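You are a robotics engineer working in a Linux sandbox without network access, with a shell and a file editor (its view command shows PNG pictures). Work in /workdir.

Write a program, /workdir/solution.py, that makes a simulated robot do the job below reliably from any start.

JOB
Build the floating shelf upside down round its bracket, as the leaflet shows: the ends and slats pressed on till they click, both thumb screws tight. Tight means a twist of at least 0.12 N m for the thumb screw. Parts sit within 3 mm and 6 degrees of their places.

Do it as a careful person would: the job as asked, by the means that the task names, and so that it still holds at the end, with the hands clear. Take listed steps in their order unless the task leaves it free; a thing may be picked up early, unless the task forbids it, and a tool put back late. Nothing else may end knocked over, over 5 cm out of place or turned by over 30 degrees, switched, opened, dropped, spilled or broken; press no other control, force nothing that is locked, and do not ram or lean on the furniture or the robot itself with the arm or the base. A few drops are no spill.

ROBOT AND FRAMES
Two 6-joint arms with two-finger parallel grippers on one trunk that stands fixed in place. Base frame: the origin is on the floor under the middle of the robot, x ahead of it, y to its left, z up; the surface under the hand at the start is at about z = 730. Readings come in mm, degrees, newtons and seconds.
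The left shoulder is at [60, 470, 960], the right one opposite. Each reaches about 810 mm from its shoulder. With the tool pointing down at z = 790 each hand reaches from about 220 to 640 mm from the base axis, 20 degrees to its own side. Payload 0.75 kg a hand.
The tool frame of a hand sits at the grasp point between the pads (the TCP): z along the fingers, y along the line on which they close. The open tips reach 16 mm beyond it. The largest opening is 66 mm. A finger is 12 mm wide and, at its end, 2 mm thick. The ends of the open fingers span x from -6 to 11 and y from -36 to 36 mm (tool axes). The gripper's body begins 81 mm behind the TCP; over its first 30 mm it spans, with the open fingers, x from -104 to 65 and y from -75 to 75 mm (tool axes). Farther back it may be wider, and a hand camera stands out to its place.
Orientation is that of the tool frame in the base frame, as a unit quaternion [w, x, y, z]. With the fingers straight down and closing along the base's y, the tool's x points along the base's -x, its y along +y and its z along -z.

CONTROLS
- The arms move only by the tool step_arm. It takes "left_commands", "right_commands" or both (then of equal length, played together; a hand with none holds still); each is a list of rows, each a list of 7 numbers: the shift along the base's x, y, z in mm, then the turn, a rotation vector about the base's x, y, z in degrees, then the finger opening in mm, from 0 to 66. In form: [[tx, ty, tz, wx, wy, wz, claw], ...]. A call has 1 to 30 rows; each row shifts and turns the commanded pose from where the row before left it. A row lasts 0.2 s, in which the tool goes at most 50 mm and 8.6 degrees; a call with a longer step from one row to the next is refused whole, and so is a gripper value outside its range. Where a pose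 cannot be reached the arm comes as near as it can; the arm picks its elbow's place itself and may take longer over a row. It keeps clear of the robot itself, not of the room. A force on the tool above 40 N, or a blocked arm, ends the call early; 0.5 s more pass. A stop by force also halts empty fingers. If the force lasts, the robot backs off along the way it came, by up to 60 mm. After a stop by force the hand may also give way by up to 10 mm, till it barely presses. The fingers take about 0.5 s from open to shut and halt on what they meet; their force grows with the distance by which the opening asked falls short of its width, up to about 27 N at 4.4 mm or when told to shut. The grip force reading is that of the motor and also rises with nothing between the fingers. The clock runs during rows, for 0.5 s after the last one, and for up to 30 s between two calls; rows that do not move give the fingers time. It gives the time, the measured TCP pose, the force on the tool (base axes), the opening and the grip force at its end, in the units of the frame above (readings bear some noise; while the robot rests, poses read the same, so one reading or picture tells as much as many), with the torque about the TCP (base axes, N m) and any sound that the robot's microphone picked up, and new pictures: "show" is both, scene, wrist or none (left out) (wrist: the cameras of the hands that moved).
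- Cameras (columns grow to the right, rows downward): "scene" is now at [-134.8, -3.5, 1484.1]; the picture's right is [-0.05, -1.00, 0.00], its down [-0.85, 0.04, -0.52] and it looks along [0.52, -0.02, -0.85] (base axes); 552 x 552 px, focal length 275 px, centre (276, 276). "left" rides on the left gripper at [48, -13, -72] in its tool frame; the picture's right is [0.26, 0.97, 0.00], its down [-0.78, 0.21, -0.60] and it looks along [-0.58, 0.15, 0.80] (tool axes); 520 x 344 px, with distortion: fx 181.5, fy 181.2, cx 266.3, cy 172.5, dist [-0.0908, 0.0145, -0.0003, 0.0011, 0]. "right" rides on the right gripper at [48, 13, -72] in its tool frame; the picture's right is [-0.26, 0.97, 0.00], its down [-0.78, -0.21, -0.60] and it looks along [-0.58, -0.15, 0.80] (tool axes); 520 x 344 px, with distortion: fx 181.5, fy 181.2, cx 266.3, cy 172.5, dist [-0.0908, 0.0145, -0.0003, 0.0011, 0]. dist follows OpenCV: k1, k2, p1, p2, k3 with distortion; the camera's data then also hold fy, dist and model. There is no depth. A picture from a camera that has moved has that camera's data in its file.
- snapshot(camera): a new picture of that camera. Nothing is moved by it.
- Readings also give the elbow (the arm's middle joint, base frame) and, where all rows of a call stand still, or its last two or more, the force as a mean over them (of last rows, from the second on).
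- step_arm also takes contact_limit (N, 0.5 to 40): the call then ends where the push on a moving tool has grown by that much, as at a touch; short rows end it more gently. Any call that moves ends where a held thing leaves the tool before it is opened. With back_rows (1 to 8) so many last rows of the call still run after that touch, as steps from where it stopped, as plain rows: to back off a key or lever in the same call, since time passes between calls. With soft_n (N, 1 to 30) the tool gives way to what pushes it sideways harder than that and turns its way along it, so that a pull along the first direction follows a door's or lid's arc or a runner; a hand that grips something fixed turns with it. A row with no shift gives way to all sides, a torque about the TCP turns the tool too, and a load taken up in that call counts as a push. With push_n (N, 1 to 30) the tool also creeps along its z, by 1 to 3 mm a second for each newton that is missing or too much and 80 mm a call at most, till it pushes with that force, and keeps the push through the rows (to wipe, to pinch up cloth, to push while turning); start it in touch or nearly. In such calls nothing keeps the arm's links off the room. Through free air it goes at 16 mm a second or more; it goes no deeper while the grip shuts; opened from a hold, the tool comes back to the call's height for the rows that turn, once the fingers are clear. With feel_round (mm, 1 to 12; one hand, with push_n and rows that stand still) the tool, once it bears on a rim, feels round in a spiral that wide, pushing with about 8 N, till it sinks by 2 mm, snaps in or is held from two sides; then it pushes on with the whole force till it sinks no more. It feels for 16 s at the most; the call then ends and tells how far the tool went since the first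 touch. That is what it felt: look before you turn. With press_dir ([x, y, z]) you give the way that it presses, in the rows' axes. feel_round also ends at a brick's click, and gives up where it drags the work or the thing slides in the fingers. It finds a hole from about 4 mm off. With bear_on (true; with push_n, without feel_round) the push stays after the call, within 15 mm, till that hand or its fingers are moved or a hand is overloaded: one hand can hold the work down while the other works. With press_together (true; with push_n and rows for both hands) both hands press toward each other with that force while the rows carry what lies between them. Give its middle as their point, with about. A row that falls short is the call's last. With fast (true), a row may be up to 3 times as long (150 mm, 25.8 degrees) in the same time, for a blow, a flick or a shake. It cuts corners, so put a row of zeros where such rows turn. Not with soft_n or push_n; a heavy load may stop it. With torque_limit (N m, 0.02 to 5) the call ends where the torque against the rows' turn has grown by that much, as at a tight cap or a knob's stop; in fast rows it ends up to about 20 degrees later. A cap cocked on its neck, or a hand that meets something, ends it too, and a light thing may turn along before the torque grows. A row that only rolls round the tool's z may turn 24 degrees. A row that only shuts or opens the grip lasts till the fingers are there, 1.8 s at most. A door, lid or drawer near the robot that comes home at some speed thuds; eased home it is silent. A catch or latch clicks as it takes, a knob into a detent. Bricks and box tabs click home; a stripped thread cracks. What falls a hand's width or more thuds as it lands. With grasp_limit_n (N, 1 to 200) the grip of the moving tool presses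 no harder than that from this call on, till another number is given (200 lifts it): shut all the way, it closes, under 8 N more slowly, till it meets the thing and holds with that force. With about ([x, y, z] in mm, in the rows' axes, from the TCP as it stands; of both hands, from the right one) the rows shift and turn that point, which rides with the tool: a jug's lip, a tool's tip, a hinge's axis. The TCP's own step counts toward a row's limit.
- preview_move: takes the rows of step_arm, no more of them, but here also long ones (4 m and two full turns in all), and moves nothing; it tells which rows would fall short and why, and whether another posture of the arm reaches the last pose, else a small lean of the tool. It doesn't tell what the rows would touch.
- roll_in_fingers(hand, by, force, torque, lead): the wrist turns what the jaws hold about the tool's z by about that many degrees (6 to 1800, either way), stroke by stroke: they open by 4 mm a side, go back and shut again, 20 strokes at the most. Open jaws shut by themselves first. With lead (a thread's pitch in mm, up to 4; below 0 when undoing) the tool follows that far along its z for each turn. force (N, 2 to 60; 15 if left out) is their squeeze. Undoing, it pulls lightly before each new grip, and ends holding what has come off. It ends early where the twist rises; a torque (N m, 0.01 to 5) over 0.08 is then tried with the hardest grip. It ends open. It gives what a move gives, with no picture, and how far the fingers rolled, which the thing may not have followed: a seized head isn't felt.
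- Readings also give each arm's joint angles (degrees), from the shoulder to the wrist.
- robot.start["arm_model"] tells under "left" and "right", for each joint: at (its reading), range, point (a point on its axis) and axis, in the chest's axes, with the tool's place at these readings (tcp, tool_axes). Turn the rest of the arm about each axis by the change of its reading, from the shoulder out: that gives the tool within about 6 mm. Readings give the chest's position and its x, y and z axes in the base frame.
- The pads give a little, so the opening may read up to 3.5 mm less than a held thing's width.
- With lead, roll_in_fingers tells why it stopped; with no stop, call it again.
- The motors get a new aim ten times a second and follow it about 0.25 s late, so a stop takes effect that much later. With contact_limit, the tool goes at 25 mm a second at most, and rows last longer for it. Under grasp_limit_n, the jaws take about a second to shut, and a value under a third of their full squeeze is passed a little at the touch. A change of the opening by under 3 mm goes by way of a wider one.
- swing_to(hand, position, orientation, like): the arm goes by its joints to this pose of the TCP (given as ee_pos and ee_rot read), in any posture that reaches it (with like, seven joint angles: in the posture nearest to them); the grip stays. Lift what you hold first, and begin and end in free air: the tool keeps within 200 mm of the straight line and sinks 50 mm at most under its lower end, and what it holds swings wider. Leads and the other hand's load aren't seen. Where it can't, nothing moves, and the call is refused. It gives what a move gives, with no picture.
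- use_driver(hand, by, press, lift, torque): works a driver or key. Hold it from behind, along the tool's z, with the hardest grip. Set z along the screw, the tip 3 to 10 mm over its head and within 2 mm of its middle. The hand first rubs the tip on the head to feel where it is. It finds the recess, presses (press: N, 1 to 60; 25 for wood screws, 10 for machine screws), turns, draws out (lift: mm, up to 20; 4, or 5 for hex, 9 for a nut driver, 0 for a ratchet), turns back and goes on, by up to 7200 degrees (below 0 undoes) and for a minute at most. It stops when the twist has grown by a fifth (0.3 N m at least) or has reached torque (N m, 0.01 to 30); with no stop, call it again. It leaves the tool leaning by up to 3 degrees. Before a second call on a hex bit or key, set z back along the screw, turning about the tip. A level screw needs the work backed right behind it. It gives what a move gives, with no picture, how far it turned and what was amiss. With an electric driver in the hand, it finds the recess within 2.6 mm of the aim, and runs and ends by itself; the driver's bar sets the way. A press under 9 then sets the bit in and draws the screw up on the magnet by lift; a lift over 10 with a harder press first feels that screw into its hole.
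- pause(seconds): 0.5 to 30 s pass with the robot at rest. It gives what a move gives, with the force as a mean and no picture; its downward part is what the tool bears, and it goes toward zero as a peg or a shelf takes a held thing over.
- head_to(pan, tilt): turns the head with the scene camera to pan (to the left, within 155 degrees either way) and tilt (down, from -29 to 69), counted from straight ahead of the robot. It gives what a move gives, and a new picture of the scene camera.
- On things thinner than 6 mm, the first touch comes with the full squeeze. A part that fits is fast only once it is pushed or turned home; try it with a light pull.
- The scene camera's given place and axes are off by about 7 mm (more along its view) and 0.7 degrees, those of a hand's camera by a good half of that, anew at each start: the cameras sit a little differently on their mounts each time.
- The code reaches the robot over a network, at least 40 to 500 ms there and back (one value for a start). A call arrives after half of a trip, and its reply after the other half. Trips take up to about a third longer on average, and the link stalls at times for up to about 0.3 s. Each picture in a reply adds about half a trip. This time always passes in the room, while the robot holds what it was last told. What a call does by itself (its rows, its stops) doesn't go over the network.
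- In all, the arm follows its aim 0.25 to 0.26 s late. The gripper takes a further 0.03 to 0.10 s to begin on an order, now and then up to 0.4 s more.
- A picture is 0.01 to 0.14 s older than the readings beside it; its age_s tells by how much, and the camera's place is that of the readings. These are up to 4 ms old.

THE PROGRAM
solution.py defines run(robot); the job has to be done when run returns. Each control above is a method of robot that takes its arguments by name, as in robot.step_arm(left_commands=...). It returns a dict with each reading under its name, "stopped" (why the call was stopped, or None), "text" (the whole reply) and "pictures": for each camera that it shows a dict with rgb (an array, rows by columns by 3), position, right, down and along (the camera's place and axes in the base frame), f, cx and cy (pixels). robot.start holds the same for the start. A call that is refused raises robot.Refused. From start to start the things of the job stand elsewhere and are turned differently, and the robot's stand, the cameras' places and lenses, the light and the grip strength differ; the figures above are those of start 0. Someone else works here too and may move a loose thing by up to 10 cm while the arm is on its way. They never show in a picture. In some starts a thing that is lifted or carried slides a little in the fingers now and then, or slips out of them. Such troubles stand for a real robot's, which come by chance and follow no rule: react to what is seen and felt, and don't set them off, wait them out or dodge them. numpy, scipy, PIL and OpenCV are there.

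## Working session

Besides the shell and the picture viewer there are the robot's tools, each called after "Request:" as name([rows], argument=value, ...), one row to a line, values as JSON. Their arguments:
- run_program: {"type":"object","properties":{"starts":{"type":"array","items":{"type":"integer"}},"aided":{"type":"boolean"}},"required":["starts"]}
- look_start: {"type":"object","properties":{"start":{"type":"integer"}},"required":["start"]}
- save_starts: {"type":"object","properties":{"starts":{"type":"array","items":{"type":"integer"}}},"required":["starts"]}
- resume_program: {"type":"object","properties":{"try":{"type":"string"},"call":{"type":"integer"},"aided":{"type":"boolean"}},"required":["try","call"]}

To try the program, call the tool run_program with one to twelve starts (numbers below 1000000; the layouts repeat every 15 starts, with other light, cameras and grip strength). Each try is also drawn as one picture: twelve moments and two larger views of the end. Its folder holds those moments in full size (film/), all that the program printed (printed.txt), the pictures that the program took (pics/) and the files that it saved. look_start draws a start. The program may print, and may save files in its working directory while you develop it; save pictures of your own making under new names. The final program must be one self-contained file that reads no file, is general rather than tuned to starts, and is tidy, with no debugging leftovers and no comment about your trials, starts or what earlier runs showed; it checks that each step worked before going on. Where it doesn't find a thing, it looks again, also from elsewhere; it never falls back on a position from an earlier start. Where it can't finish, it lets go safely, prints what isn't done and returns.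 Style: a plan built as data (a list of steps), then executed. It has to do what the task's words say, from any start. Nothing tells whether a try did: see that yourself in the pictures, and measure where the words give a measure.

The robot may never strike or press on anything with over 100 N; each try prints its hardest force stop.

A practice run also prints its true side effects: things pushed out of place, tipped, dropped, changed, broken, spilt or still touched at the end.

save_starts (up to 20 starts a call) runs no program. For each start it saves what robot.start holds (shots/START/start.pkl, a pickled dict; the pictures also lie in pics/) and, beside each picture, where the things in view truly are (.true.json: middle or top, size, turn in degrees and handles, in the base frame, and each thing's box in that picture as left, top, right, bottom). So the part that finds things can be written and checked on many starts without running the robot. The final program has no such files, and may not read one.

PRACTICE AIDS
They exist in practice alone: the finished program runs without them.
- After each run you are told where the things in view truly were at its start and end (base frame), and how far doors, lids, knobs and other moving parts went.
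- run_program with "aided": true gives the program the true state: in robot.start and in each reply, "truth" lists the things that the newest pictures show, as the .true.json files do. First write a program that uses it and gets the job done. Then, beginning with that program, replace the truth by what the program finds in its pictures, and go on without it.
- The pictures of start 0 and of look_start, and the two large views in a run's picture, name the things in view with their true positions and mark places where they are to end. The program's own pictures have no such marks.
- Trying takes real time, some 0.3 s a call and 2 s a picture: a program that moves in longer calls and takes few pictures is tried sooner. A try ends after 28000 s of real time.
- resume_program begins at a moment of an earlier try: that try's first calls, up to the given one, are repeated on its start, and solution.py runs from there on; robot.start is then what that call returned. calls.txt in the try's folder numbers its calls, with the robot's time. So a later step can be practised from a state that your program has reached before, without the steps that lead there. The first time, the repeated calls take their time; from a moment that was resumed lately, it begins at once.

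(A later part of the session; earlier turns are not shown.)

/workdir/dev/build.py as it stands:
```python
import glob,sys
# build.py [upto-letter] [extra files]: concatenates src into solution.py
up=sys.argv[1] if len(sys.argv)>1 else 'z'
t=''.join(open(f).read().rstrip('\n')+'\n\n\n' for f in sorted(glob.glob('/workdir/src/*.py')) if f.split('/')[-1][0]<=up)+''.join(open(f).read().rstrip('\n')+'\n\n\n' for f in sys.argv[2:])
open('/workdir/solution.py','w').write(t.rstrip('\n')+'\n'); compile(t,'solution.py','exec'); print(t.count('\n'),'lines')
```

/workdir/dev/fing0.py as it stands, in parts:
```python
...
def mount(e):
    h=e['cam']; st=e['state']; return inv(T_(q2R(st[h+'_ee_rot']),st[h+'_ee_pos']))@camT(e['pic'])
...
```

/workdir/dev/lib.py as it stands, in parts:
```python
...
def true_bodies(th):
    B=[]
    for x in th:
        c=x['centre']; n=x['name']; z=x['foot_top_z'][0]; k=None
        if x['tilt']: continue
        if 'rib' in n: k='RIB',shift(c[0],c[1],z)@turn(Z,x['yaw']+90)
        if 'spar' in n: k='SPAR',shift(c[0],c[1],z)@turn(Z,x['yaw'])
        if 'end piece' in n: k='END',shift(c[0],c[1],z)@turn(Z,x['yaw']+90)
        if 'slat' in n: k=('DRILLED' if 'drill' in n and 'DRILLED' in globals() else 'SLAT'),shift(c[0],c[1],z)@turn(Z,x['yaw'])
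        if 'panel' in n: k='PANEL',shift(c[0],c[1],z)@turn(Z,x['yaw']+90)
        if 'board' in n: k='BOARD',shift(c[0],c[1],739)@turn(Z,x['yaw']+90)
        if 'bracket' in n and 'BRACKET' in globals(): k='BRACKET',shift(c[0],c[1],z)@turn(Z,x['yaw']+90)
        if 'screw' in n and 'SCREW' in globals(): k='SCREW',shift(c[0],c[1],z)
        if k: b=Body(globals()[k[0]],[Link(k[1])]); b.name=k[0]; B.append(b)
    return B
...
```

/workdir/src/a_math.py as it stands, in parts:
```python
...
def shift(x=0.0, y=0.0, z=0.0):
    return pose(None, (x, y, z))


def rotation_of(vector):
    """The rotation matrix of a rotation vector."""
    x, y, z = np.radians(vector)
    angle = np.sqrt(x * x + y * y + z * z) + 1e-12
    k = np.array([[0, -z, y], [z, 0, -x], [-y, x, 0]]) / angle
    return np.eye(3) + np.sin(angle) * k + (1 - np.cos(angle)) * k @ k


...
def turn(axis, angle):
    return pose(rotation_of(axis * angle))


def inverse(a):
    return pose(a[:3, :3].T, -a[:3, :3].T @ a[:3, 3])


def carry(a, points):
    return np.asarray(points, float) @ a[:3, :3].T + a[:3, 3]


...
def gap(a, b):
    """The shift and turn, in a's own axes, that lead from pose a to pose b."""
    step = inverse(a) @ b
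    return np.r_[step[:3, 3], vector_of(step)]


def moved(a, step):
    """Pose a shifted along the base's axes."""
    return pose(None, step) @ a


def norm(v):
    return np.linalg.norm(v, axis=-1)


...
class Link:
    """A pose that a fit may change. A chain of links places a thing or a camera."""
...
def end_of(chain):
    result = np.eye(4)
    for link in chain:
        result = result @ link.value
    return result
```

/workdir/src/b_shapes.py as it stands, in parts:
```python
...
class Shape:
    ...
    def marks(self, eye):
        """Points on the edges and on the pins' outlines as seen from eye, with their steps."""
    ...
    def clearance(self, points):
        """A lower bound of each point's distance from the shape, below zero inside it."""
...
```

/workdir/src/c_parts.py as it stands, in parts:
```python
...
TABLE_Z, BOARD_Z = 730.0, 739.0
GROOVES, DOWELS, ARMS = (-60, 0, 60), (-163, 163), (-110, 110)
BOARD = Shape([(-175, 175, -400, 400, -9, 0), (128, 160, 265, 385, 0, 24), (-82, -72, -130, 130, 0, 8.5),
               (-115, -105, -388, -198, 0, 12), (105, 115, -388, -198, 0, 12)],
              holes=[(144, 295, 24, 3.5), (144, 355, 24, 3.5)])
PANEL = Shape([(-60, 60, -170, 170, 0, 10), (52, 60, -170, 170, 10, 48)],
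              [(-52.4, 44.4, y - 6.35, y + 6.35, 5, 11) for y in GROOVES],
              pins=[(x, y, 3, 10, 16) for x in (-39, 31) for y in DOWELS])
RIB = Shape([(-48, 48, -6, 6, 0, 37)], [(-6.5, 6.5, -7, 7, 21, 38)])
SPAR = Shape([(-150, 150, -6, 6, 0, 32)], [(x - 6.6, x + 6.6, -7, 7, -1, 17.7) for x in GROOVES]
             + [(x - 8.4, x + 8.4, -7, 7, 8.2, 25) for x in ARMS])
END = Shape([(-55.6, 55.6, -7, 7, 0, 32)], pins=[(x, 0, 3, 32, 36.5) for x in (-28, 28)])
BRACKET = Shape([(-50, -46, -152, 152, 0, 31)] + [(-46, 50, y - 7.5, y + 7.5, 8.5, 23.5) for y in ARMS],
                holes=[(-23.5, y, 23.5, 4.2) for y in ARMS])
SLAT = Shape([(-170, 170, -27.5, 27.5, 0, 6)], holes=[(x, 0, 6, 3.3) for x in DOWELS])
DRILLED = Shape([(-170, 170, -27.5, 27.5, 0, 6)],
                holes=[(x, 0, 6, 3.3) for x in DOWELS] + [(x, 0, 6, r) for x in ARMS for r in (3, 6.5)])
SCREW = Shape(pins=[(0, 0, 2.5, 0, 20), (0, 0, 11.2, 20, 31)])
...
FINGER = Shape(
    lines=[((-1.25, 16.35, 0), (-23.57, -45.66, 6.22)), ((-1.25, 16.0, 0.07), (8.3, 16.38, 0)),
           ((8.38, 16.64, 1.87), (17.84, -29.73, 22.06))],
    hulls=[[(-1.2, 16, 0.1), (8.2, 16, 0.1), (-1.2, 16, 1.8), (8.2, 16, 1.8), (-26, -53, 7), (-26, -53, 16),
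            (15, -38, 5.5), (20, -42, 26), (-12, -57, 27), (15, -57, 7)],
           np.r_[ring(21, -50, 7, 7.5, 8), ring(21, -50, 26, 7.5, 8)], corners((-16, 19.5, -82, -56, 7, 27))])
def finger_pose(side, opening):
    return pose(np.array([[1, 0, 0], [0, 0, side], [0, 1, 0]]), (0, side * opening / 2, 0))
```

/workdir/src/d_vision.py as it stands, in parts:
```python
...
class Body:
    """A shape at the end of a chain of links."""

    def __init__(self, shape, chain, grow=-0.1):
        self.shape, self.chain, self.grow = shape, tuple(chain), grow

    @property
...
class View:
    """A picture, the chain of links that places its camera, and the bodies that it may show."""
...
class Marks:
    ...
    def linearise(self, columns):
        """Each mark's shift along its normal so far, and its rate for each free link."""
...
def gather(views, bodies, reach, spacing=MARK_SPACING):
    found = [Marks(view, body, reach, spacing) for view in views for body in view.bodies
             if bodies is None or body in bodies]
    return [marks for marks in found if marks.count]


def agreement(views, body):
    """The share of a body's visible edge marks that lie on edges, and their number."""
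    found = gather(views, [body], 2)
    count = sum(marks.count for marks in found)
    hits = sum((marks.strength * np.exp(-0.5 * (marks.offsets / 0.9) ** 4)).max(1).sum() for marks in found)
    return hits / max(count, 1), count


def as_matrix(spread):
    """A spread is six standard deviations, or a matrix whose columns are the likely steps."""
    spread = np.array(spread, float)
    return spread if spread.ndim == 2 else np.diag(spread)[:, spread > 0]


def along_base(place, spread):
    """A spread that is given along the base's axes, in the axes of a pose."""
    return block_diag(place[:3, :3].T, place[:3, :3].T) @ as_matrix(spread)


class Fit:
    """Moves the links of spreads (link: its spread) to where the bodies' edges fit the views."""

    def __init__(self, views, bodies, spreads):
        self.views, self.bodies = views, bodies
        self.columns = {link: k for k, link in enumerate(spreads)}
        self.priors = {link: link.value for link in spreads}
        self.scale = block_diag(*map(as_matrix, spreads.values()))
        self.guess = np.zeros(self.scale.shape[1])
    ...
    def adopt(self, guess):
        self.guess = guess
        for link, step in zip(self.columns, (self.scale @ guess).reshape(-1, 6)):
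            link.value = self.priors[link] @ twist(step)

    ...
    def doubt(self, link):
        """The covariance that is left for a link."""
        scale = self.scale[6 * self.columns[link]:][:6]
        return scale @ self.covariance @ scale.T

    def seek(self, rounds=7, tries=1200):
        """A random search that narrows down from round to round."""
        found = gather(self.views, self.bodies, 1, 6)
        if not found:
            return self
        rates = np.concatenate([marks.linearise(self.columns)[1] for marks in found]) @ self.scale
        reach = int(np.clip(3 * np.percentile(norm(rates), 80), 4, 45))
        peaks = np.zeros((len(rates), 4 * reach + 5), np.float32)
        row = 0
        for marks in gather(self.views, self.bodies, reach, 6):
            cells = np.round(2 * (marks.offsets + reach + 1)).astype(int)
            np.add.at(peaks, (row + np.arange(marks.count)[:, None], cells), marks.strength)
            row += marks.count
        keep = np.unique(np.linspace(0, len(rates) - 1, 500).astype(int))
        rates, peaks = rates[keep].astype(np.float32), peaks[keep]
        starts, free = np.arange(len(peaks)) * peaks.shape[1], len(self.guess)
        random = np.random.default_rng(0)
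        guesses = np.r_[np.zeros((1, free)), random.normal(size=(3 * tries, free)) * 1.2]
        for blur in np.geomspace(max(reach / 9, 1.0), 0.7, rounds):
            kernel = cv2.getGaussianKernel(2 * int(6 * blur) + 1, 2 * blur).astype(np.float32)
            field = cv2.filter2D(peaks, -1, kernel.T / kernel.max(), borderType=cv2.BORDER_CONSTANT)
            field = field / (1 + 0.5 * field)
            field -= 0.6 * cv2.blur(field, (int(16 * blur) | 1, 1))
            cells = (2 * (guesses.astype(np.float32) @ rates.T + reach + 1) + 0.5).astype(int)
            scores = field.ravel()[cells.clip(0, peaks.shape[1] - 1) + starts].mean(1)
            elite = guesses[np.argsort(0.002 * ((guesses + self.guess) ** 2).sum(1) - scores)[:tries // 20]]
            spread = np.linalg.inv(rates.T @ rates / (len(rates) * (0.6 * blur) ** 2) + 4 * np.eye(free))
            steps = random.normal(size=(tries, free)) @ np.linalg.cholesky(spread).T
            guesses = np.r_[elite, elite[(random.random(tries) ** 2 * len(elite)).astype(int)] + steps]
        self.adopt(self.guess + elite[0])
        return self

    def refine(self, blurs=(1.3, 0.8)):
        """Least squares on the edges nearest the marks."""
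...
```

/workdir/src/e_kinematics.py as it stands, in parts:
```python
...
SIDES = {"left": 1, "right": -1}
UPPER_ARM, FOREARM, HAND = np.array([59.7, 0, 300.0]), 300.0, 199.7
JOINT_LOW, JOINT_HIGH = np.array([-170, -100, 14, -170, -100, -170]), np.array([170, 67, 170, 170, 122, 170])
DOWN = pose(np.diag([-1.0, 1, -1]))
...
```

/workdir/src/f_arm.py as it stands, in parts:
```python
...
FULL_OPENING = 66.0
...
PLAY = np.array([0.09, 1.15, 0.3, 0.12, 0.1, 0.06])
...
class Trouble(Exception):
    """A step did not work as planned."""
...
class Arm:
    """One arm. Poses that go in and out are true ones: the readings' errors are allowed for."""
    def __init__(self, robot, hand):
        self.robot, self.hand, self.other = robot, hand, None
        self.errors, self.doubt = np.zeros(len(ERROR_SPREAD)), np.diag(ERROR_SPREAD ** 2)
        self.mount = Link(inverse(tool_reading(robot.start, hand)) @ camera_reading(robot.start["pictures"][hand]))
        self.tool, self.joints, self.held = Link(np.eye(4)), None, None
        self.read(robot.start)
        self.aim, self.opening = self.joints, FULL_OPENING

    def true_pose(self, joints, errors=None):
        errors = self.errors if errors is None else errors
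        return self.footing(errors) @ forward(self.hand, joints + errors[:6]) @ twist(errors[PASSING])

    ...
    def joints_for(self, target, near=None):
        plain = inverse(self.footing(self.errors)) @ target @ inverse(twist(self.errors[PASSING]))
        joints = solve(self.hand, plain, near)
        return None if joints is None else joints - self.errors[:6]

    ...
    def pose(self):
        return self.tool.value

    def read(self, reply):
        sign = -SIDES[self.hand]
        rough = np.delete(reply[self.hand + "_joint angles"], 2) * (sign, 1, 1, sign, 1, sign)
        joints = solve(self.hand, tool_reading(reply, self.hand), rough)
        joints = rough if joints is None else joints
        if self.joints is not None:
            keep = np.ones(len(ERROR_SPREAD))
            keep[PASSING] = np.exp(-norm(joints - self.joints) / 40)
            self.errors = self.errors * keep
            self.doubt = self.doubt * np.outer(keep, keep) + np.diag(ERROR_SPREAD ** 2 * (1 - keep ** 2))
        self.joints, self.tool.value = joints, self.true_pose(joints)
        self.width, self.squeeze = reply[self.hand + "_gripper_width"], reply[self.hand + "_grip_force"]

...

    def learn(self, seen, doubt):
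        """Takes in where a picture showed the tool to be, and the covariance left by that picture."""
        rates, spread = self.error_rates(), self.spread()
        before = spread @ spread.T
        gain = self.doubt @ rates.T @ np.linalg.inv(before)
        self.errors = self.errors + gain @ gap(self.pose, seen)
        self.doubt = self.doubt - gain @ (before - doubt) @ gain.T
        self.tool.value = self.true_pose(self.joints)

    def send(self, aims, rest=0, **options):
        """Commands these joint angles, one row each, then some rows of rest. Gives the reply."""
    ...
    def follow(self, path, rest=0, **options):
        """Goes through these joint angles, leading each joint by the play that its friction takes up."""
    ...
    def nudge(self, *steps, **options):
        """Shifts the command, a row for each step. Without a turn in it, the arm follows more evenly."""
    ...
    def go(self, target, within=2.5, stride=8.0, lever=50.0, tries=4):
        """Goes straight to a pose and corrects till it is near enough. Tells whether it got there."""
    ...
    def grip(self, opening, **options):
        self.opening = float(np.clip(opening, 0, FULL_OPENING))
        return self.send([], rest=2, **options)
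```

```bash
cd /workdir; python - <<'E'
t=open('src/f_arm.py').read()
t=t.replace("self.tool, self.joints, self.held = Link(np.eye(4)), None, None","self.joints, self.held = None, None")
t=t.replace("return self.tool.value","return self.link.value")
t=t.replace("self.joints, self.tool.value = joints, self.true_pose(joints)","self.joints, self.link = joints, Link(self.true_pose(joints))")
t=t.replace('''    def learn(self, seen, doubt):
        """Takes in where a picture showed the tool to be, and the covariance left by that picture."""''','''    def learn(self, doubt):
        """Takes in where a picture has put the tool's link, and the covariance left by that picture."""''')
t=t.replace("gain @ gap(self.pose, seen)","gain @ gap(self.true_pose(self.joints), self.pose)")
t=t.replace("        self.tool.value = self.true_pose(self.joints)\n","")
open('src/f_arm.py','w').write(t)
t=open('src/d_vision.py').read()
i=t.index('def along_base('); j=t.index('class Fit')
t=t[:i]+'''def seen_from(frame, spread):
    """A spread that is given in the axes of a frame, in those of the frame's parent."""
    axes = frame[:3, :3]
    lever = np.radians(np.cross(frame[:3, 3], axes.T).T)
    return np.block([[axes, lever], [np.zeros((3, 3)), axes]]) @ as_matrix(spread)


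'''+t[j:]
t=t.replace('''    def __init__(self, shape, chain, grow=-0.1):
        self.shape, self.chain, self.grow = shape, tuple(chain), grow
''','''    def __init__(self, shape, chain, grow=-0.1):
        self.shape, self.chain, self.grow = shape, tuple(chain), grow
''')
open('src/d_vision.py','w').write(t)
E
cat > src/g_scene.py <<'E'
# ---------------------------------------------------------------- what is known about the bench

MOUNT_SPREAD = (2, 2, 7, 0.4, 0.4, 0.4)
PINCH = shift(3.5, 0, 10)


class Part:
    """A part that lies loose (on nothing), is held (on an arm) or sits on the panel."""

    grow = -0.1

    def __init__(self, name, shape, place):
        self.name, self.shape, self.link, self.on = name, shape, Link(place), None

    @property
    def chain(self):
        return (self.link,) if self.on is None else (self.on.link, self.link)

    @property
    def pose(self):
        return end_of(self.chain)

    @property
    def middle(self):
        return carry(self.pose, (self.shape.low + self.shape.high) / 2)

    def put(self, place, on=None):
        self.on = on
        self.link.value = place if on is None else inverse(on.link.value) @ place

    def level_spread(self, side, angle, height=0.0, tilt=0.0):
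        """A spread in the plane of the bench."""
        return seen_from(inverse(self.pose) @ shift(*self.middle), (side, side, height, tilt, tilt, angle))

    def held_spread(self, size):
        """A spread between the fingers, where a part slides and swings more than it twists."""
        spread = np.array([size, 0.15 + size / 6, size, 0.3 + size / 3, 1.5 * size, 0.3 + size / 3])
        return seen_from(inverse(self.link.value) @ PINCH, spread)


class Bench:
    """The arms, the board and the parts."""

    def __init__(self, robot):
        self.robot, self.board, self.panel, self.parts = robot, None, None, []
        self.left, self.right = self.arms = [Arm(robot, hand) for hand in SIDES]
        self.left.other, self.right.other = self.right, self.left

    @property
    def bodies(self):
        return [self.board, *self.parts]

    def view(self, arm):
        picture = self.robot.snapshot(camera=arm.hand)["pictures"][arm.hand]
        fingers = [Body(FINGER, [arm.link, Link(finger_pose(side, arm.width))], 1.0) for side in (-1, 1)]
        view = View(picture, [arm.link, arm.mount], self.bodies + fingers)
        view.fingers = fingers
        return view

    def calibrate_camera(self, arm):
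        """Finds where the camera sits on the hand, from the edges of the fingers."""
        views = []
        for opening in (10, 30, FULL_OPENING):
            arm.grip(opening)
            views.append(self.view(arm))
            views[-1].bodies = views[-1].fingers
        Fit(views, None, {arm.mount: MOUNT_SPREAD}).seek().refine((2.0, 1.3, 0.8))

    def look(self, arm, sought=None):
        """Corrects the arm and the parts by a new picture. Sought parts (part: spread) may be far off."""
        view, sought = self.view(arm), sought or {}
        spreads = {arm.link: arm.spread()}
        for part in self.parts:
            if part in sought:
                spreads[part.link] = sought[part]
            elif part.on is None:
                spreads[part.link] = part.level_spread(0.5, 0.4)
            elif part.on is arm:
                spreads[part.link] = part.held_spread(0.5)
        fit = Fit([view], self.bodies, spreads)
        if norm(spreads[arm.link][3:]).max() > 0.4:
            fit.seek([arm.link], [body for body in self.bodies if body is not arm.held and body not in sought])
        for part in sought:
            fit.seek([part.link], [body for body in self.parts if part.link in body.chain])
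        arm.learn(fit.refine().doubt(arm.link))
        view.fit = fit
        return view
E
python - <<'E'
t=open('/workdir/src/d_vision.py').read()
t=t.replace('''    def seek(self, rounds=7, tries=1200):
        """A random search that narrows down from round to round."""
        found = gather(self.views, self.bodies, 1, 6)
        if not found:
            return self
        rates = np.concatenate([marks.linearise(self.columns)[1] for marks in found]) @ self.scale
''','''    def seek(self, links=None, bodies=None, rounds=7, tries=1200):
        """A random search that narrows down from round to round, for some links by some bodies."""
        bodies = bodies or self.bodies
        found = gather(self.views, bodies, 1, 6)
        if not found:
            return self
        chosen = np.repeat([link in (links or self.columns) for link in self.columns], 6)
        chosen = np.eye(len(self.guess))[:, self.scale[chosen].any(0)]
        rates = np.concatenate([marks.linearise(self.columns)[1] for marks in found]) @ self.scale @ chosen
''')
t=t.replace("for marks in gather(self.views, self.bodies, reach, 6):","for marks in gather(self.views, bodies, reach, 6):")
t=t.replace("np.arange(len(peaks)) * peaks.shape[1], len(self.guess)","np.arange(len(peaks)) * peaks.shape[1], chosen.shape[1]")
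t=t.replace("((guesses + self.guess) ** 2)","((guesses + self.guess @ chosen) ** 2)").replace("self.adopt(self.guess + elite[0])","self.adopt(self.guess + chosen @ elite[0])")
open('/workdir/src/d_vision.py','w').write(t)
E
cat > src/h_planning.py <<'E'
# ---------------------------------------------------------------- grasps, reach and room

LEAFLET_X = 262.0


def finger_points():
    """Points on a finger's skin, in the finger's own axes."""
    points = []
    for back in (0, 2, 4, 7, 10, 14, 19, 25, 32, 40, 49, 59):
        for share in np.linspace(0, 1, 4 + back // 10):
            x = -1.5 - 0.36 * back + share * (10 + 0.56 * back)
            outer = 2 + (0.22 + 0.22 * share) * back
            points += [(x, 16.3 - back, out) for out in np.linspace(0.08 * back, outer, 2 + back // 14)]
    return np.array(points)


def box_points(box, spacing):
    ticks = [np.linspace(low, high, int((high - low) / spacing) + 2) for low, high in zip(box[::2], box[1::2])]
    points = np.array(list(itertools.product(*ticks)))
    return points[(np.isclose(points, box[::2]) | np.isclose(points, box[1::2])).any(1)]


FINGER_POINTS = finger_points()
HAND_BOXES = [(-104, 65, -75, 75, -125, -81), (30, 68, -34, 34, -81, -62)]
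HAND_POINTS = np.concatenate([box_points(box, 18) for box in HAND_BOXES])


def hand_points(opening):
    return np.concatenate([carry(finger_pose(side, opening), FINGER_POINTS) for side in (-1, 1)] + [HAND_POINTS])


class Grasp:
    """A pose of the tool in a part's axes, the width that it holds, and how unwelcome it is."""

    def __init__(self, place, width, cost):
        self.pose, self.width, self.cost = place, width, cost


def grasps(closing, width, spots, approach, angles, cost=0.0):
    """Grasps at some spots (x, y, z, cost), coming from a fan of directions round the closing axis."""
    result = []
    for (*spot, extra), angle, side in itertools.product(spots, angles, (1, -1)):
        along = rotation_of(closing * angle) @ approach
        axes = np.stack([np.cross(closing * side, along), closing * side, along], 1)
        result.append(Grasp(pose(axes, spot) @ inverse(PINCH), width, cost + extra + (angle / 30) ** 2))
    return result


FAN = (0, -10, 10, -18, 18, -25, 25, -30, 30, -35, 35)
GRASPS = {
    RIB: grasps(Y, 12, [(x, 0, 22, 0) for x in (-19, 19)] + [(x, 0, 28, 1) for x in (-19, 19)], -Z, FAN),
    END: grasps(Y, 14, [(0, 0, 18, 0), (0, 0, 24, 1)], -Z, FAN),
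    SPAR: grasps(Y, 12, [(x, 0, z, abs(x) / 60 + (z > 20)) for x in (-85, -30, 30, 85) for z in (18, 24)], -Z, FAN),
    BRACKET: grasps(X, 4, [(-48, y, 17, abs(y) / 30) for y in (-30, 0, 30)], -Z, FAN),
    SLAT: grasps(Y, 55, [(0, 0, 9, 0)], -Z, FAN),
    PANEL: grasps(X, 8, [(56, y, 36, abs(y) / 100) for y in range(-150, 151, 50)], -Z, FAN)
    + grasps(Y, 47.3, [(x, y, z, 2) for x in (-36, 0) for y in (-30, 30) for z in (12.5, 13.8)], -Z, FAN),
}
GRASPS[DRILLED] = GRASPS[SLAT]


def strain(arm, tool):
    """How near a pose is to the limits of an arm: infinite beyond them."""
    joints = arm.joints_for(tool)
    if joints is None or (joints < EASY_LOW).any() or (joints > EASY_HIGH).any():
        return np.inf
    return (max(75 - joints[2], 0) / 22) ** 2 + (max(40 - joints[4], 0) / 15) ** 2


def room(bench, points, *apart):
    """How far some points stay from the table, the leaflet and the things on the bench."""
    result = min(points[:, 2].min() - TABLE_Z, bench.board.pose[0, 3] + LEAFLET_X - points[:, 0].max())
    points = points[points[:, 2] < TABLE_Z + 130]
    for body in bench.bodies if len(points) else ():
        if body not in apart and not isinstance(getattr(body, "on", None), Arm):
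            result = min(result, body.shape.clearance(carry(inverse(body.pose), points)).min())
    return result


def opening_for(bench, tool, width, *apart):
    """The opening that leaves the most room on both sides of the fingers, and that room."""
    openings = np.unique(np.minimum(width + np.array([5, 8, 11, 15]), FULL_OPENING))
    rooms = [min(room(bench, carry(tool, hand_points(o)), *apart), (o - width) / 2) for o in openings]
    best = np.argmax(np.round(rooms) + (openings - width) / 100)
    return openings[best], rooms[best]


def choose_grasp(bench, part, places, arms=None):
    """The best arm and grasp for holding a part at each of some poses, with its cost."""
    options = []
    for arm, grasp in itertools.product(arms or bench.arms, GRASPS[part.shape]):
        tools = [place @ grasp.pose for place in places]
        if all(tool[2, 2] < -0.6 for tool in tools):
            options.append((grasp.cost + sum(strain(arm, tool) * (0.3 + 0.7 * k) for k, tool in enumerate(tools)),
                            arm, grasp, tools))
    best = (np.inf, None, None)
    for cost, arm, grasp, tools in sorted(options, key=lambda option: option[0]):
        if cost >= best[0]:
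            break
        for tool in tools:
            free = opening_for(bench, tool, grasp.width, *([] if part is bench.panel else [part]))[1]
            cost += np.inf if free < 0.3 else 2 / free
        best = min(best, (cost, arm, grasp), key=lambda option: option[0])
    return best


def travel(bench, arm, target, within=4.0):
    """Takes an arm through free air to a pose, in the lowest arc that clears everything."""
    goal = arm.joints_for(target)
    if goal is None:
        raise Trouble(f"the {arm.hand} arm does not reach")
    points = hand_points(max(arm.width, arm.opening))[::3]
    if arm.held:
        points = np.r_[points, carry(arm.held.link.value, arm.held.shape.points[::4])]
    least = min(room(bench, carry(arm.pose, points)) - 2, room(bench, carry(target, points)) - 2, 18)
    shares = np.linspace(0, 1, 61)[:, None]
    for rise in (0, 3, 6, 10, 15, 22):
        along = ((shares - 0.12) / 0.76).clip(0, 1) if rise else shares
        arc = np.minimum(np.minimum(shares, 1 - shares) / 0.12, 1)
        path = arm.joints + (goal - arm.joints) * along - arc * (0, rise, 0, 0, -rise, 0)
        tools = [arm.true_pose(joints) for joints in path]
        if room(bench, np.concatenate([carry(tool, points) for tool in tools[2:-2:2]])) > least:
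            break
    steps = np.array([gap(a, b) for a, b in zip(tools, tools[1:])])
    way = np.r_[0, np.cumsum(np.maximum(norm(steps[:, :3]) / (30 if arm.held else 42), norm(steps[:, 3:]) / 8))]
    count = int(way[-1] + 2)
    ticks = np.interp(np.arange(1, count + 1), [0, 1, count - 1, count], [0, 0.5, count - 1.5, count - 1])
    rows = np.array([np.interp(ticks * way[-1] / (count - 1), way, column) for column in path.T]).T
    if arm.follow(list(rows), rest=1)["stopped"]:
        raise Trouble(f"the {arm.hand} arm was stopped: {arm.reply['stopped']}")
    arm.go(target, within)


def park(bench, arm):
    travel(bench, arm, shift(270, 500 * SIDES[arm.hand], 960) @ DOWN, 30)
E
python - <<'E'
t=open('/workdir/src/e_kinematics.py').read()
t=t.replace("JOINT_LOW, JOINT_HIGH = np.array([-170, -100, 14, -170, -100, -170]), np.array([170, 67, 170, 170, 122, 170])","EASY_LOW, EASY_HIGH = np.array([-120, -60, 33, -150, 14, -165]), np.array([120, 66, 160, 150, 119, 165])")
open('/workdir/src/e_kinematics.py','w').write(t)
E
cat > dev/hooks.py <<'E'
import pickle,os,time,traceback
np.set_printoptions(precision=2,suppress=True,linewidth=220)
START=int(os.getcwd().split('start')[-1]) if 'start' in os.getcwd() else 0
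LOG=open('dev.txt','w',buffering=1) if 'start' in os.getcwd() else None
STATE={'t':0,'n':0,'calls':0}
def say(*a): print('[%d c%d]'%(STATE['t'],STATE['calls']),*[('%.2f'%x if isinstance(x,(float,np.floating)) else x) for x in a],file=LOG)
def _draw(view,s=1.5):
    im=cv2.resize(np.ascontiguousarray(view.rgb[...,::-1]),None,fx=s,fy=s,interpolation=cv2.INTER_CUBIC)
    for m in gather([view],None,2,4):
        hit=(m.strength*np.exp(-.5*(m.offsets/.9)**4)).max(1)
        for p,h in zip(m.pixels,hit): cv2.circle(im,tuple(np.int32(((p+.5)*s-.5)*16)),12,(0,255,0) if h>.3 else (255,0,255),-1,cv2.LINE_AA,4)
    return np.ascontiguousarray(im[::-1,::-1]) if view.rgb.shape[0]!=view.rgb.shape[1] else im
_look=Bench.look
def _hook_look(self,arm,sought=None,*a,**k):
    t=time.process_time(); before=arm.pose; old={p:p.link.value for p in self.parts}; v=_look(self,arm,sought,*a,**k); t=time.process_time()-t
    STATE['n']+=1; n=STATE['n']; im=_draw(v); cv2.putText(im,'%d t%d %s'%(n,STATE['t'],arm.hand),(4,14),0,.5,(0,255,255),1); cv2.imwrite('v%03d.jpg'%n,im)
    txt=' '.join('%s:%.2f/%d%s'%(p.name,*agreement([v],p),str(gap(old[p],p.link.value).round(1))) for p in dict.fromkeys([*(sought or {}),*([arm.held] if arm.held else [])]) if p in old)
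    say('  look',n,arm.hand[0],'%.1fs'%t,gap(before,arm.pose).round(1),txt)
    pickle.dump(dict(rgb=v.rgb,focal=v.focal,centre=v.centre,dist=v.dist,tool=arm.pose,mount=arm.mount.value,width=arm.width,hand=arm.hand,board=self.board.pose,parts=[(p.name,p.pose,'arm' if isinstance(p.on,Arm) else p.on and 'panel') for p in self.parts]),open('v%03d.pkl'%n,'wb'))
    return v
Bench.look=_hook_look
_call=Arm.call
def _hook_call(self,control,**o):
    r=_call(self,control,**o); STATE['t']=r['t']; STATE['calls']+=1
    extra=[l for l in r['text'].split('\n') if not any(l.startswith(k) for k in ('t:','left_','right_','left j','right j','chest','head pan','truth'))]
    if extra or r['stopped']: say('  >>',control,r['stopped'],' | '.join(extra)[:600])
    return r
Arm.call=_hook_call
_view=Bench.view
def _hook_view(self,arm): STATE['calls']+=1; return _view(self,arm)
Bench.view=_hook_view
def from_truth(bench,th):
    for x in th:
        c=x['centre']; n=x['name']; z=x['foot_top_z'][0]; at=lambda a,z=z: shift(c[0],c[1],z)@turn(Z,x['yaw']+a)
        if 'board' in n: bench.board=Body(BOARD,[Link(at(90,739))]); continue
        for key,name,shape,a in (('rib','rib',RIB,90),('spar','spar',SPAR,0),('end piece','end',END,90),('drilled','drilled',DRILLED,0),('plain slat','slat',SLAT,0),('panel','panel',PANEL,90),('bracket','bracket',BRACKET,90),('screw','screw',SCREW,0)):
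            if key in n and not x['tilt']: bench.parts.append(Part(name,shape,at(a)))
    bench.panel=[p for p in bench.parts if p.name=='panel'][0]
E
cat > dev/x6.py <<'E'
def pick(bench,arm,part,grasp):
    arm.other.pose[1,3]*SIDES[arm.other.hand]<400 and park(bench,arm.other)
    arm.opening=FULL_OPENING
    travel(bench,arm,moved(part.pose@grasp.pose,(0,0,60)))
    bench.look(arm,{part:part.level_spread(3,3)})
    T=part.pose@grasp.pose
    arm.opening,free=opening_for(bench,T,grasp.width,*([] if part is bench.panel else [part]))
    arm.go(moved(T,(0,0,26)),2); bench.look(arm); T=part.pose@grasp.pose
    arm.go(T,1.5,6); say('at grasp',gap(T,arm.pose),'opening',arm.opening,'free',free)
    arm.grip(0); say('gripped',arm.width,arm.squeeze,gap(T,arm.pose))
    part.put(part.pose,arm); arm.held=part
def release(bench,arm,opening,on=None):
    part=arm.held; part.put(part.pose,on); arm.held=None; arm.grip(opening)
    arm.go(moved(arm.pose,(0,0,45)),5)
def hover(bench,arm,seat,h):
    return moved(bench.panel.pose@seat,(0,0,h))@inverse(arm.held.link.value)
def rel(bench,part,seat): return gap(bench.panel.pose@seat,part.pose)
def setup(robot):
    bench=Bench(robot); from_truth(bench,robot.start['truth']); bx,by=bench.board.pose[:2,3]
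    for arm in bench.arms: park(bench,arm)
    for arm in bench.arms:
        s=SIDES[arm.hand]; first=True
        for x,y,yaw,p in ((bx-90,by+200*s,-20*s,0),(bx-30,by+130*s,-50*s,20),(bx-60,by+200*s,-100*s,10),(bx-60,by+250*s,30*s,10)):
            T=shift(x,y,890)@turn(Z,yaw)@turn(Y,-p)@DOWN
            while not np.isfinite(strain(arm,T)): T=moved(T,(-10,10*s,0))
            travel(bench,arm,T,10)
            if first: bench.calibrate_camera(arm); first=False
            bench.look(arm)
        say(arm.errors); park(bench,arm)
    return bench
def run(robot):
    bench=setup(robot); panel=bench.panel
    ribs=[p for p in bench.parts if p.name=='rib']
    for k,y in enumerate(GROOVES[::-1]):
        opts=[(*choose_grasp(bench,p,[p.pose,panel.pose@shift(-4,y,5)@turn(Z,a)]),p,shift(-4,y,5)@turn(Z,a)) for p in ribs if p.on is None for a in (0,180)]
        cost,arm,grasp,part,seat=min(opts,key=lambda o:o[0]); say('rib',y,cost,arm and arm.hand,grasp and gap(np.eye(4),grasp.pose))
        if arm is None: continue
        pick(bench,arm,part,grasp); arm.go(moved(arm.pose,(0,0,55)),5); bench.look(arm,{part:part.held_spread(2)})
        travel(bench,arm,hover(bench,arm,seat,35)); bench.look(arm,{part:part.held_spread(1),panel:panel.level_spread(2,1)})
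        arm.go(hover(bench,arm,seat,13),1.5); bench.look(arm); say('rel',rel(bench,part,seat))
        for h in (10,8,6.5):
            arm.nudge(*[(hover(bench,arm,seat,h)-arm.pose)[:3,3]/2]*2); say('rel',rel(bench,part,seat))
        bench.look(arm); say('rel',rel(bench,part,seat))
        down=[0,0,-1]
        arm.send([],rest=10,push_n=6,press_dir=down); say('pushed',rel(bench,part,seat),arm.reply[arm.hand+'_force']); bench.look(arm,{part:part.held_spread(1),panel:panel.level_spread(1,.5)}); say('rel',rel(bench,part,seat))
        if rel(bench,part,seat)[2]>1.5:
            arm.send([],rest=10,push_n=10,feel_round=3,press_dir=down); say('felt',rel(bench,part,seat),arm.reply[arm.hand+'_force']); bench.look(arm,{part:part.held_spread(1),panel:panel.level_spread(2,1)}); say('rel',rel(bench,part,seat))
        arm.aim=arm.joints+(arm.aim-arm.joints).clip(-PLAY,PLAY)
        release(bench,arm,24,panel); arm.grip(66); bench.look(arm,{part:part.level_spread(1,1,1.5,1.5)}); say('final',rel(bench,part,seat))
E
python dev/build.py h dev/hooks.py dev/x6.py
```

```text
1034 lines
```

Request:
run_program(starts=[1,0,16], aided=true)

```text
start 1: the program ran to its end; ended at 222 s after 134 calls; force stops 0; side effects: none; picture: runs/013_start1/film.png
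truly, at the start (base frame, mm): notched rib middle [415.0, 118.0, 757.0], turned 180.0 degrees; notched rib middle [324.0, 368.0, 757.0], turned -90.0 degrees; notched rib middle [305.0, 402.0, 757.0], turned -91.0 degrees; long spar middle [425.0, 265.0, 755.0], turned 0.0 degrees; wall bracket middle [323.0, 50.0, 754.0], turned -90.0 degrees; shelf end piece middle [318.0, 329.0, 758.0], turned -90.0 degrees; shelf end piece middle [465.0, 395.0, 758.0], turned -88.0 degrees; plain slat middle [425.0, -288.0, 754.0], turned 0.0 degrees; drilled slat middle [425.0, -198.0, 754.0], turned 0.0 degrees; thumb screw middle [414.0, 232.0, 754.0], turned 92.0 degrees; thumb screw middle [513.0, 439.0, 754.0], turned -55.0 degrees; floating shelf parts board middle [425.0, 50.0, 746.0], turned -90.0 degrees; shelf top panel middle [524.0, 50.0, 763.0], turned -90.0 degrees; floating shelf leaflet middle [752.0, 94.0, 863.0], turned -96.0 degrees
truly, at the end (base frame, mm): notched rib middle [526.0, 105.0, 762.0], turned -90.0 degrees; notched rib middle [526.0, -15.0, 762.0], turned 90.0 degrees; notched rib middle [526.0, 45.0, 762.0], turned 90.0 degrees; long spar middle [425.0, 265.0, 755.0], turned 0.0 degrees; wall bracket middle [323.0, 50.0, 754.0], turned -90.0 degrees; shelf end piece middle [318.0, 329.0, 758.0], turned -90.0 degrees; plain slat middle [425.0, -288.0, 754.0], turned 0.0 degrees; drilled slat middle [425.0, -198.0, 754.0], turned 0.0 degrees; thumb screw middle [414.0, 232.0, 754.0], turned 92.0 degrees; shelf top panel middle [530.0, 45.0, 763.0], turned -90.0 degrees; floating shelf parts board middle [425.0, 50.0, 746.0], turned -90.0 degrees; floating shelf leaflet middle [752.0, 94.0, 863.0], turned -96.0 degrees; finial collar middle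 [520.0, -525.0, 735.0], turned -90.0 degrees; round foot middle [520.0, -445.0, 739.0], turned -90.0 degrees; ball bead middle [520.0, -615.0, 744.0], turned -90.0 degrees; spacer ring middle [520.0, -695.0, 734.0], turned -90.0 degrees

start 0: the program ran to its end; ended at 123 s after 64 calls; force stops 0; side effects: none; picture: runs/013_start0/film.png
truly, at the start (base frame, mm): notched rib middle [412.0, 195.0, 757.0], turned -92.0 degrees; notched rib middle [304.0, 247.0, 757.0], turned -4.0 degrees; notched rib middle [352.0, 295.0, 757.0], turned -175.0 degrees; long spar middle [425.0, 165.0, 755.0], turned 0.0 degrees; wall bracket middle [323.0, -50.0, 754.0], turned -90.0 degrees; shelf end piece middle [459.0, 255.0, 758.0], turned 96.0 degrees; shelf end piece middle [465.0, 295.0, 758.0], turned -88.0 degrees; plain slat middle [425.0, -388.0, 754.0], turned 0.0 degrees; drilled slat middle [425.0, -298.0, 754.0], turned 0.0 degrees; thumb screw middle [436.0, 348.0, 754.0], turned -176.0 degrees; thumb screw middle [418.0, -34.0, 754.0], turned -84.0 degrees; floating shelf parts board middle [425.0, -50.0, 746.0], turned -90.0 degrees; shelf top panel middle [524.0, -50.0, 763.0], turned -90.0 degrees
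truly, at the end (base frame, mm): notched rib middle [412.0, 195.0, 757.0], turned -92.0 degrees; notched rib middle [304.0, 247.0, 757.0], turned -4.0 degrees; notched rib middle [526.0, 10.0, 765.0], turned 90.0 degrees; long spar middle [425.0, 165.0, 755.0], turned 0.0 degrees; wall bracket middle [323.0, -50.0, 754.0], turned -90.0 degrees; shelf end piece middle [459.0, 255.0, 758.0], turned 96.0 degrees; shelf end piece middle [465.0, 295.0, 758.0], turned -88.0 degrees; plain slat middle [425.0, -388.0, 754.0], turned 0.0 degrees; drilled slat middle [425.0, -298.0, 754.0], turned 0.0 degrees; thumb screw middle [418.0, -34.0, 754.0], turned -84.0 degrees; shelf top panel middle [525.0, -50.0, 763.0], turned -90.0 degrees; floating shelf parts board middle [425.0, -50.0, 746.0], turned -90.0 degrees; floating shelf leaflet middle [769.0, -36.0, 863.0], turned -101.0 degrees; round foot middle [520.0, -545.0, 739.0], turned -90.0 degrees; finial collar middle [520.0, -625.0, 735.0], turned -90.0 degrees; ball bead middle [520.0, -715.0, 744.0], turned -90.0 degrees

start 16: the program ran to its end; ended at 294 s after 138 calls; force stops 0; side effects: none; picture: runs/013_start16/film.png
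truly, at the start (base frame, mm): notched rib middle [415.0, 118.0, 757.0], turned 180.0 degrees; notched rib middle [324.0, 368.0, 757.0], turned -90.0 degrees; notched rib middle [305.0, 402.0, 757.0], turned -91.0 degrees; long spar middle [425.0, 265.0, 755.0], turned 0.0 degrees; wall bracket middle [323.0, 50.0, 754.0], turned -90.0 degrees; shelf end piece middle [318.0, 329.0, 758.0], turned -90.0 degrees; shelf end piece middle [465.0, 395.0, 758.0], turned -88.0 degrees; plain slat middle [425.0, -288.0, 754.0], turned 0.0 degrees; drilled slat middle [425.0, -198.0, 754.0], turned 0.0 degrees; thumb screw middle [414.0, 232.0, 754.0], turned 92.0 degrees; thumb screw middle [513.0, 439.0, 754.0], turned -55.0 degrees; floating shelf parts board middle [425.0, 50.0, 746.0], turned -90.0 degrees; shelf top panel middle [524.0, 50.0, 763.0], turned -90.0 degrees
truly, at the end (base frame, mm): notched rib middle [533.0, 115.0, 755.0], turned -80.0 degrees; notched rib middle [530.0, -18.0, 762.0], turned 89.0 degrees; notched rib middle [525.0, 42.0, 765.0], turned 89.0 degrees; long spar middle [425.0, 265.0, 755.0], turned 0.0 degrees; wall bracket middle [323.0, 50.0, 754.0], turned -90.0 degrees; shelf end piece middle [318.0, 329.0, 758.0], turned -90.0 degrees; plain slat middle [425.0, -288.0, 754.0], turned 0.0 degrees; drilled slat middle [425.0, -198.0, 754.0], turned 0.0 degrees; thumb screw middle [414.0, 232.0, 754.0], turned 92.0 degrees; shelf top panel middle [535.0, 42.0, 763.0], turned -91.0 degrees; floating shelf parts board middle [425.0, 50.0, 746.0], turned -90.0 degrees; floating shelf leaflet middle [752.0, 94.0, 863.0], turned -96.0 degrees; finial collar middle [520.0, -525.0, 735.0], turned -90.0 degrees; round foot middle [520.0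, -445.0, 739.0], turned -90.0 degrees; ball bead middle [520.0, -615.0, 744.0], turned -90.0 degrees; spacer ring middle [520.0, -695.0, 734.0], turned -90.0 degrees
```

```bash
cd /workdir; wc -l src/*.py dev/*.py; ls runs
```

```text
  106 src/a_math.py
  122 src/b_shapes.py
   35 src/c_parts.py
  240 src/d_vision.py
   56 src/e_kinematics.py
  152 src/f_arm.py
   87 src/g_scene.py
  135 src/h_planning.py
   32 dev/base0.py
    5 dev/build.py
   16 dev/fing0.py
   19 dev/fing1.py
   38 dev/fing2.py
   24 dev/geo0.py
   11 dev/geo1.py
   12 dev/geo2.py
   15 dev/geo3.py
   38 dev/hooks.py
   15 dev/kin0.py
    9 dev/kin1.py
    8 dev/kin2.py
   46 dev/kin3.py
   70 dev/lib.py
   19 dev/mont.py
   23 dev/ov0.py
    4 dev/show0.py
   31 dev/x1.py
   21 dev/x2.py
   15 dev/x3.py
   11 dev/x4.py
   11 dev/x5.py
   49 dev/x6.py
 1475 total
002_start1
003_start1
004_start1
005_start1
006_start0
006_start3
006_start4
006_start5
007_start1
007_start10
007_start11
007_start12
007_start13
007_start14
007_start2
007_start6
007_start7
007_start8
007_start9
008_start0
008_start1
008_start2
008_start3
009_start0
009_start2
010_start0
010_start2
011_start0
011_start2
011_start4
012_start0
013_start0
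013_start1
013_start16
```

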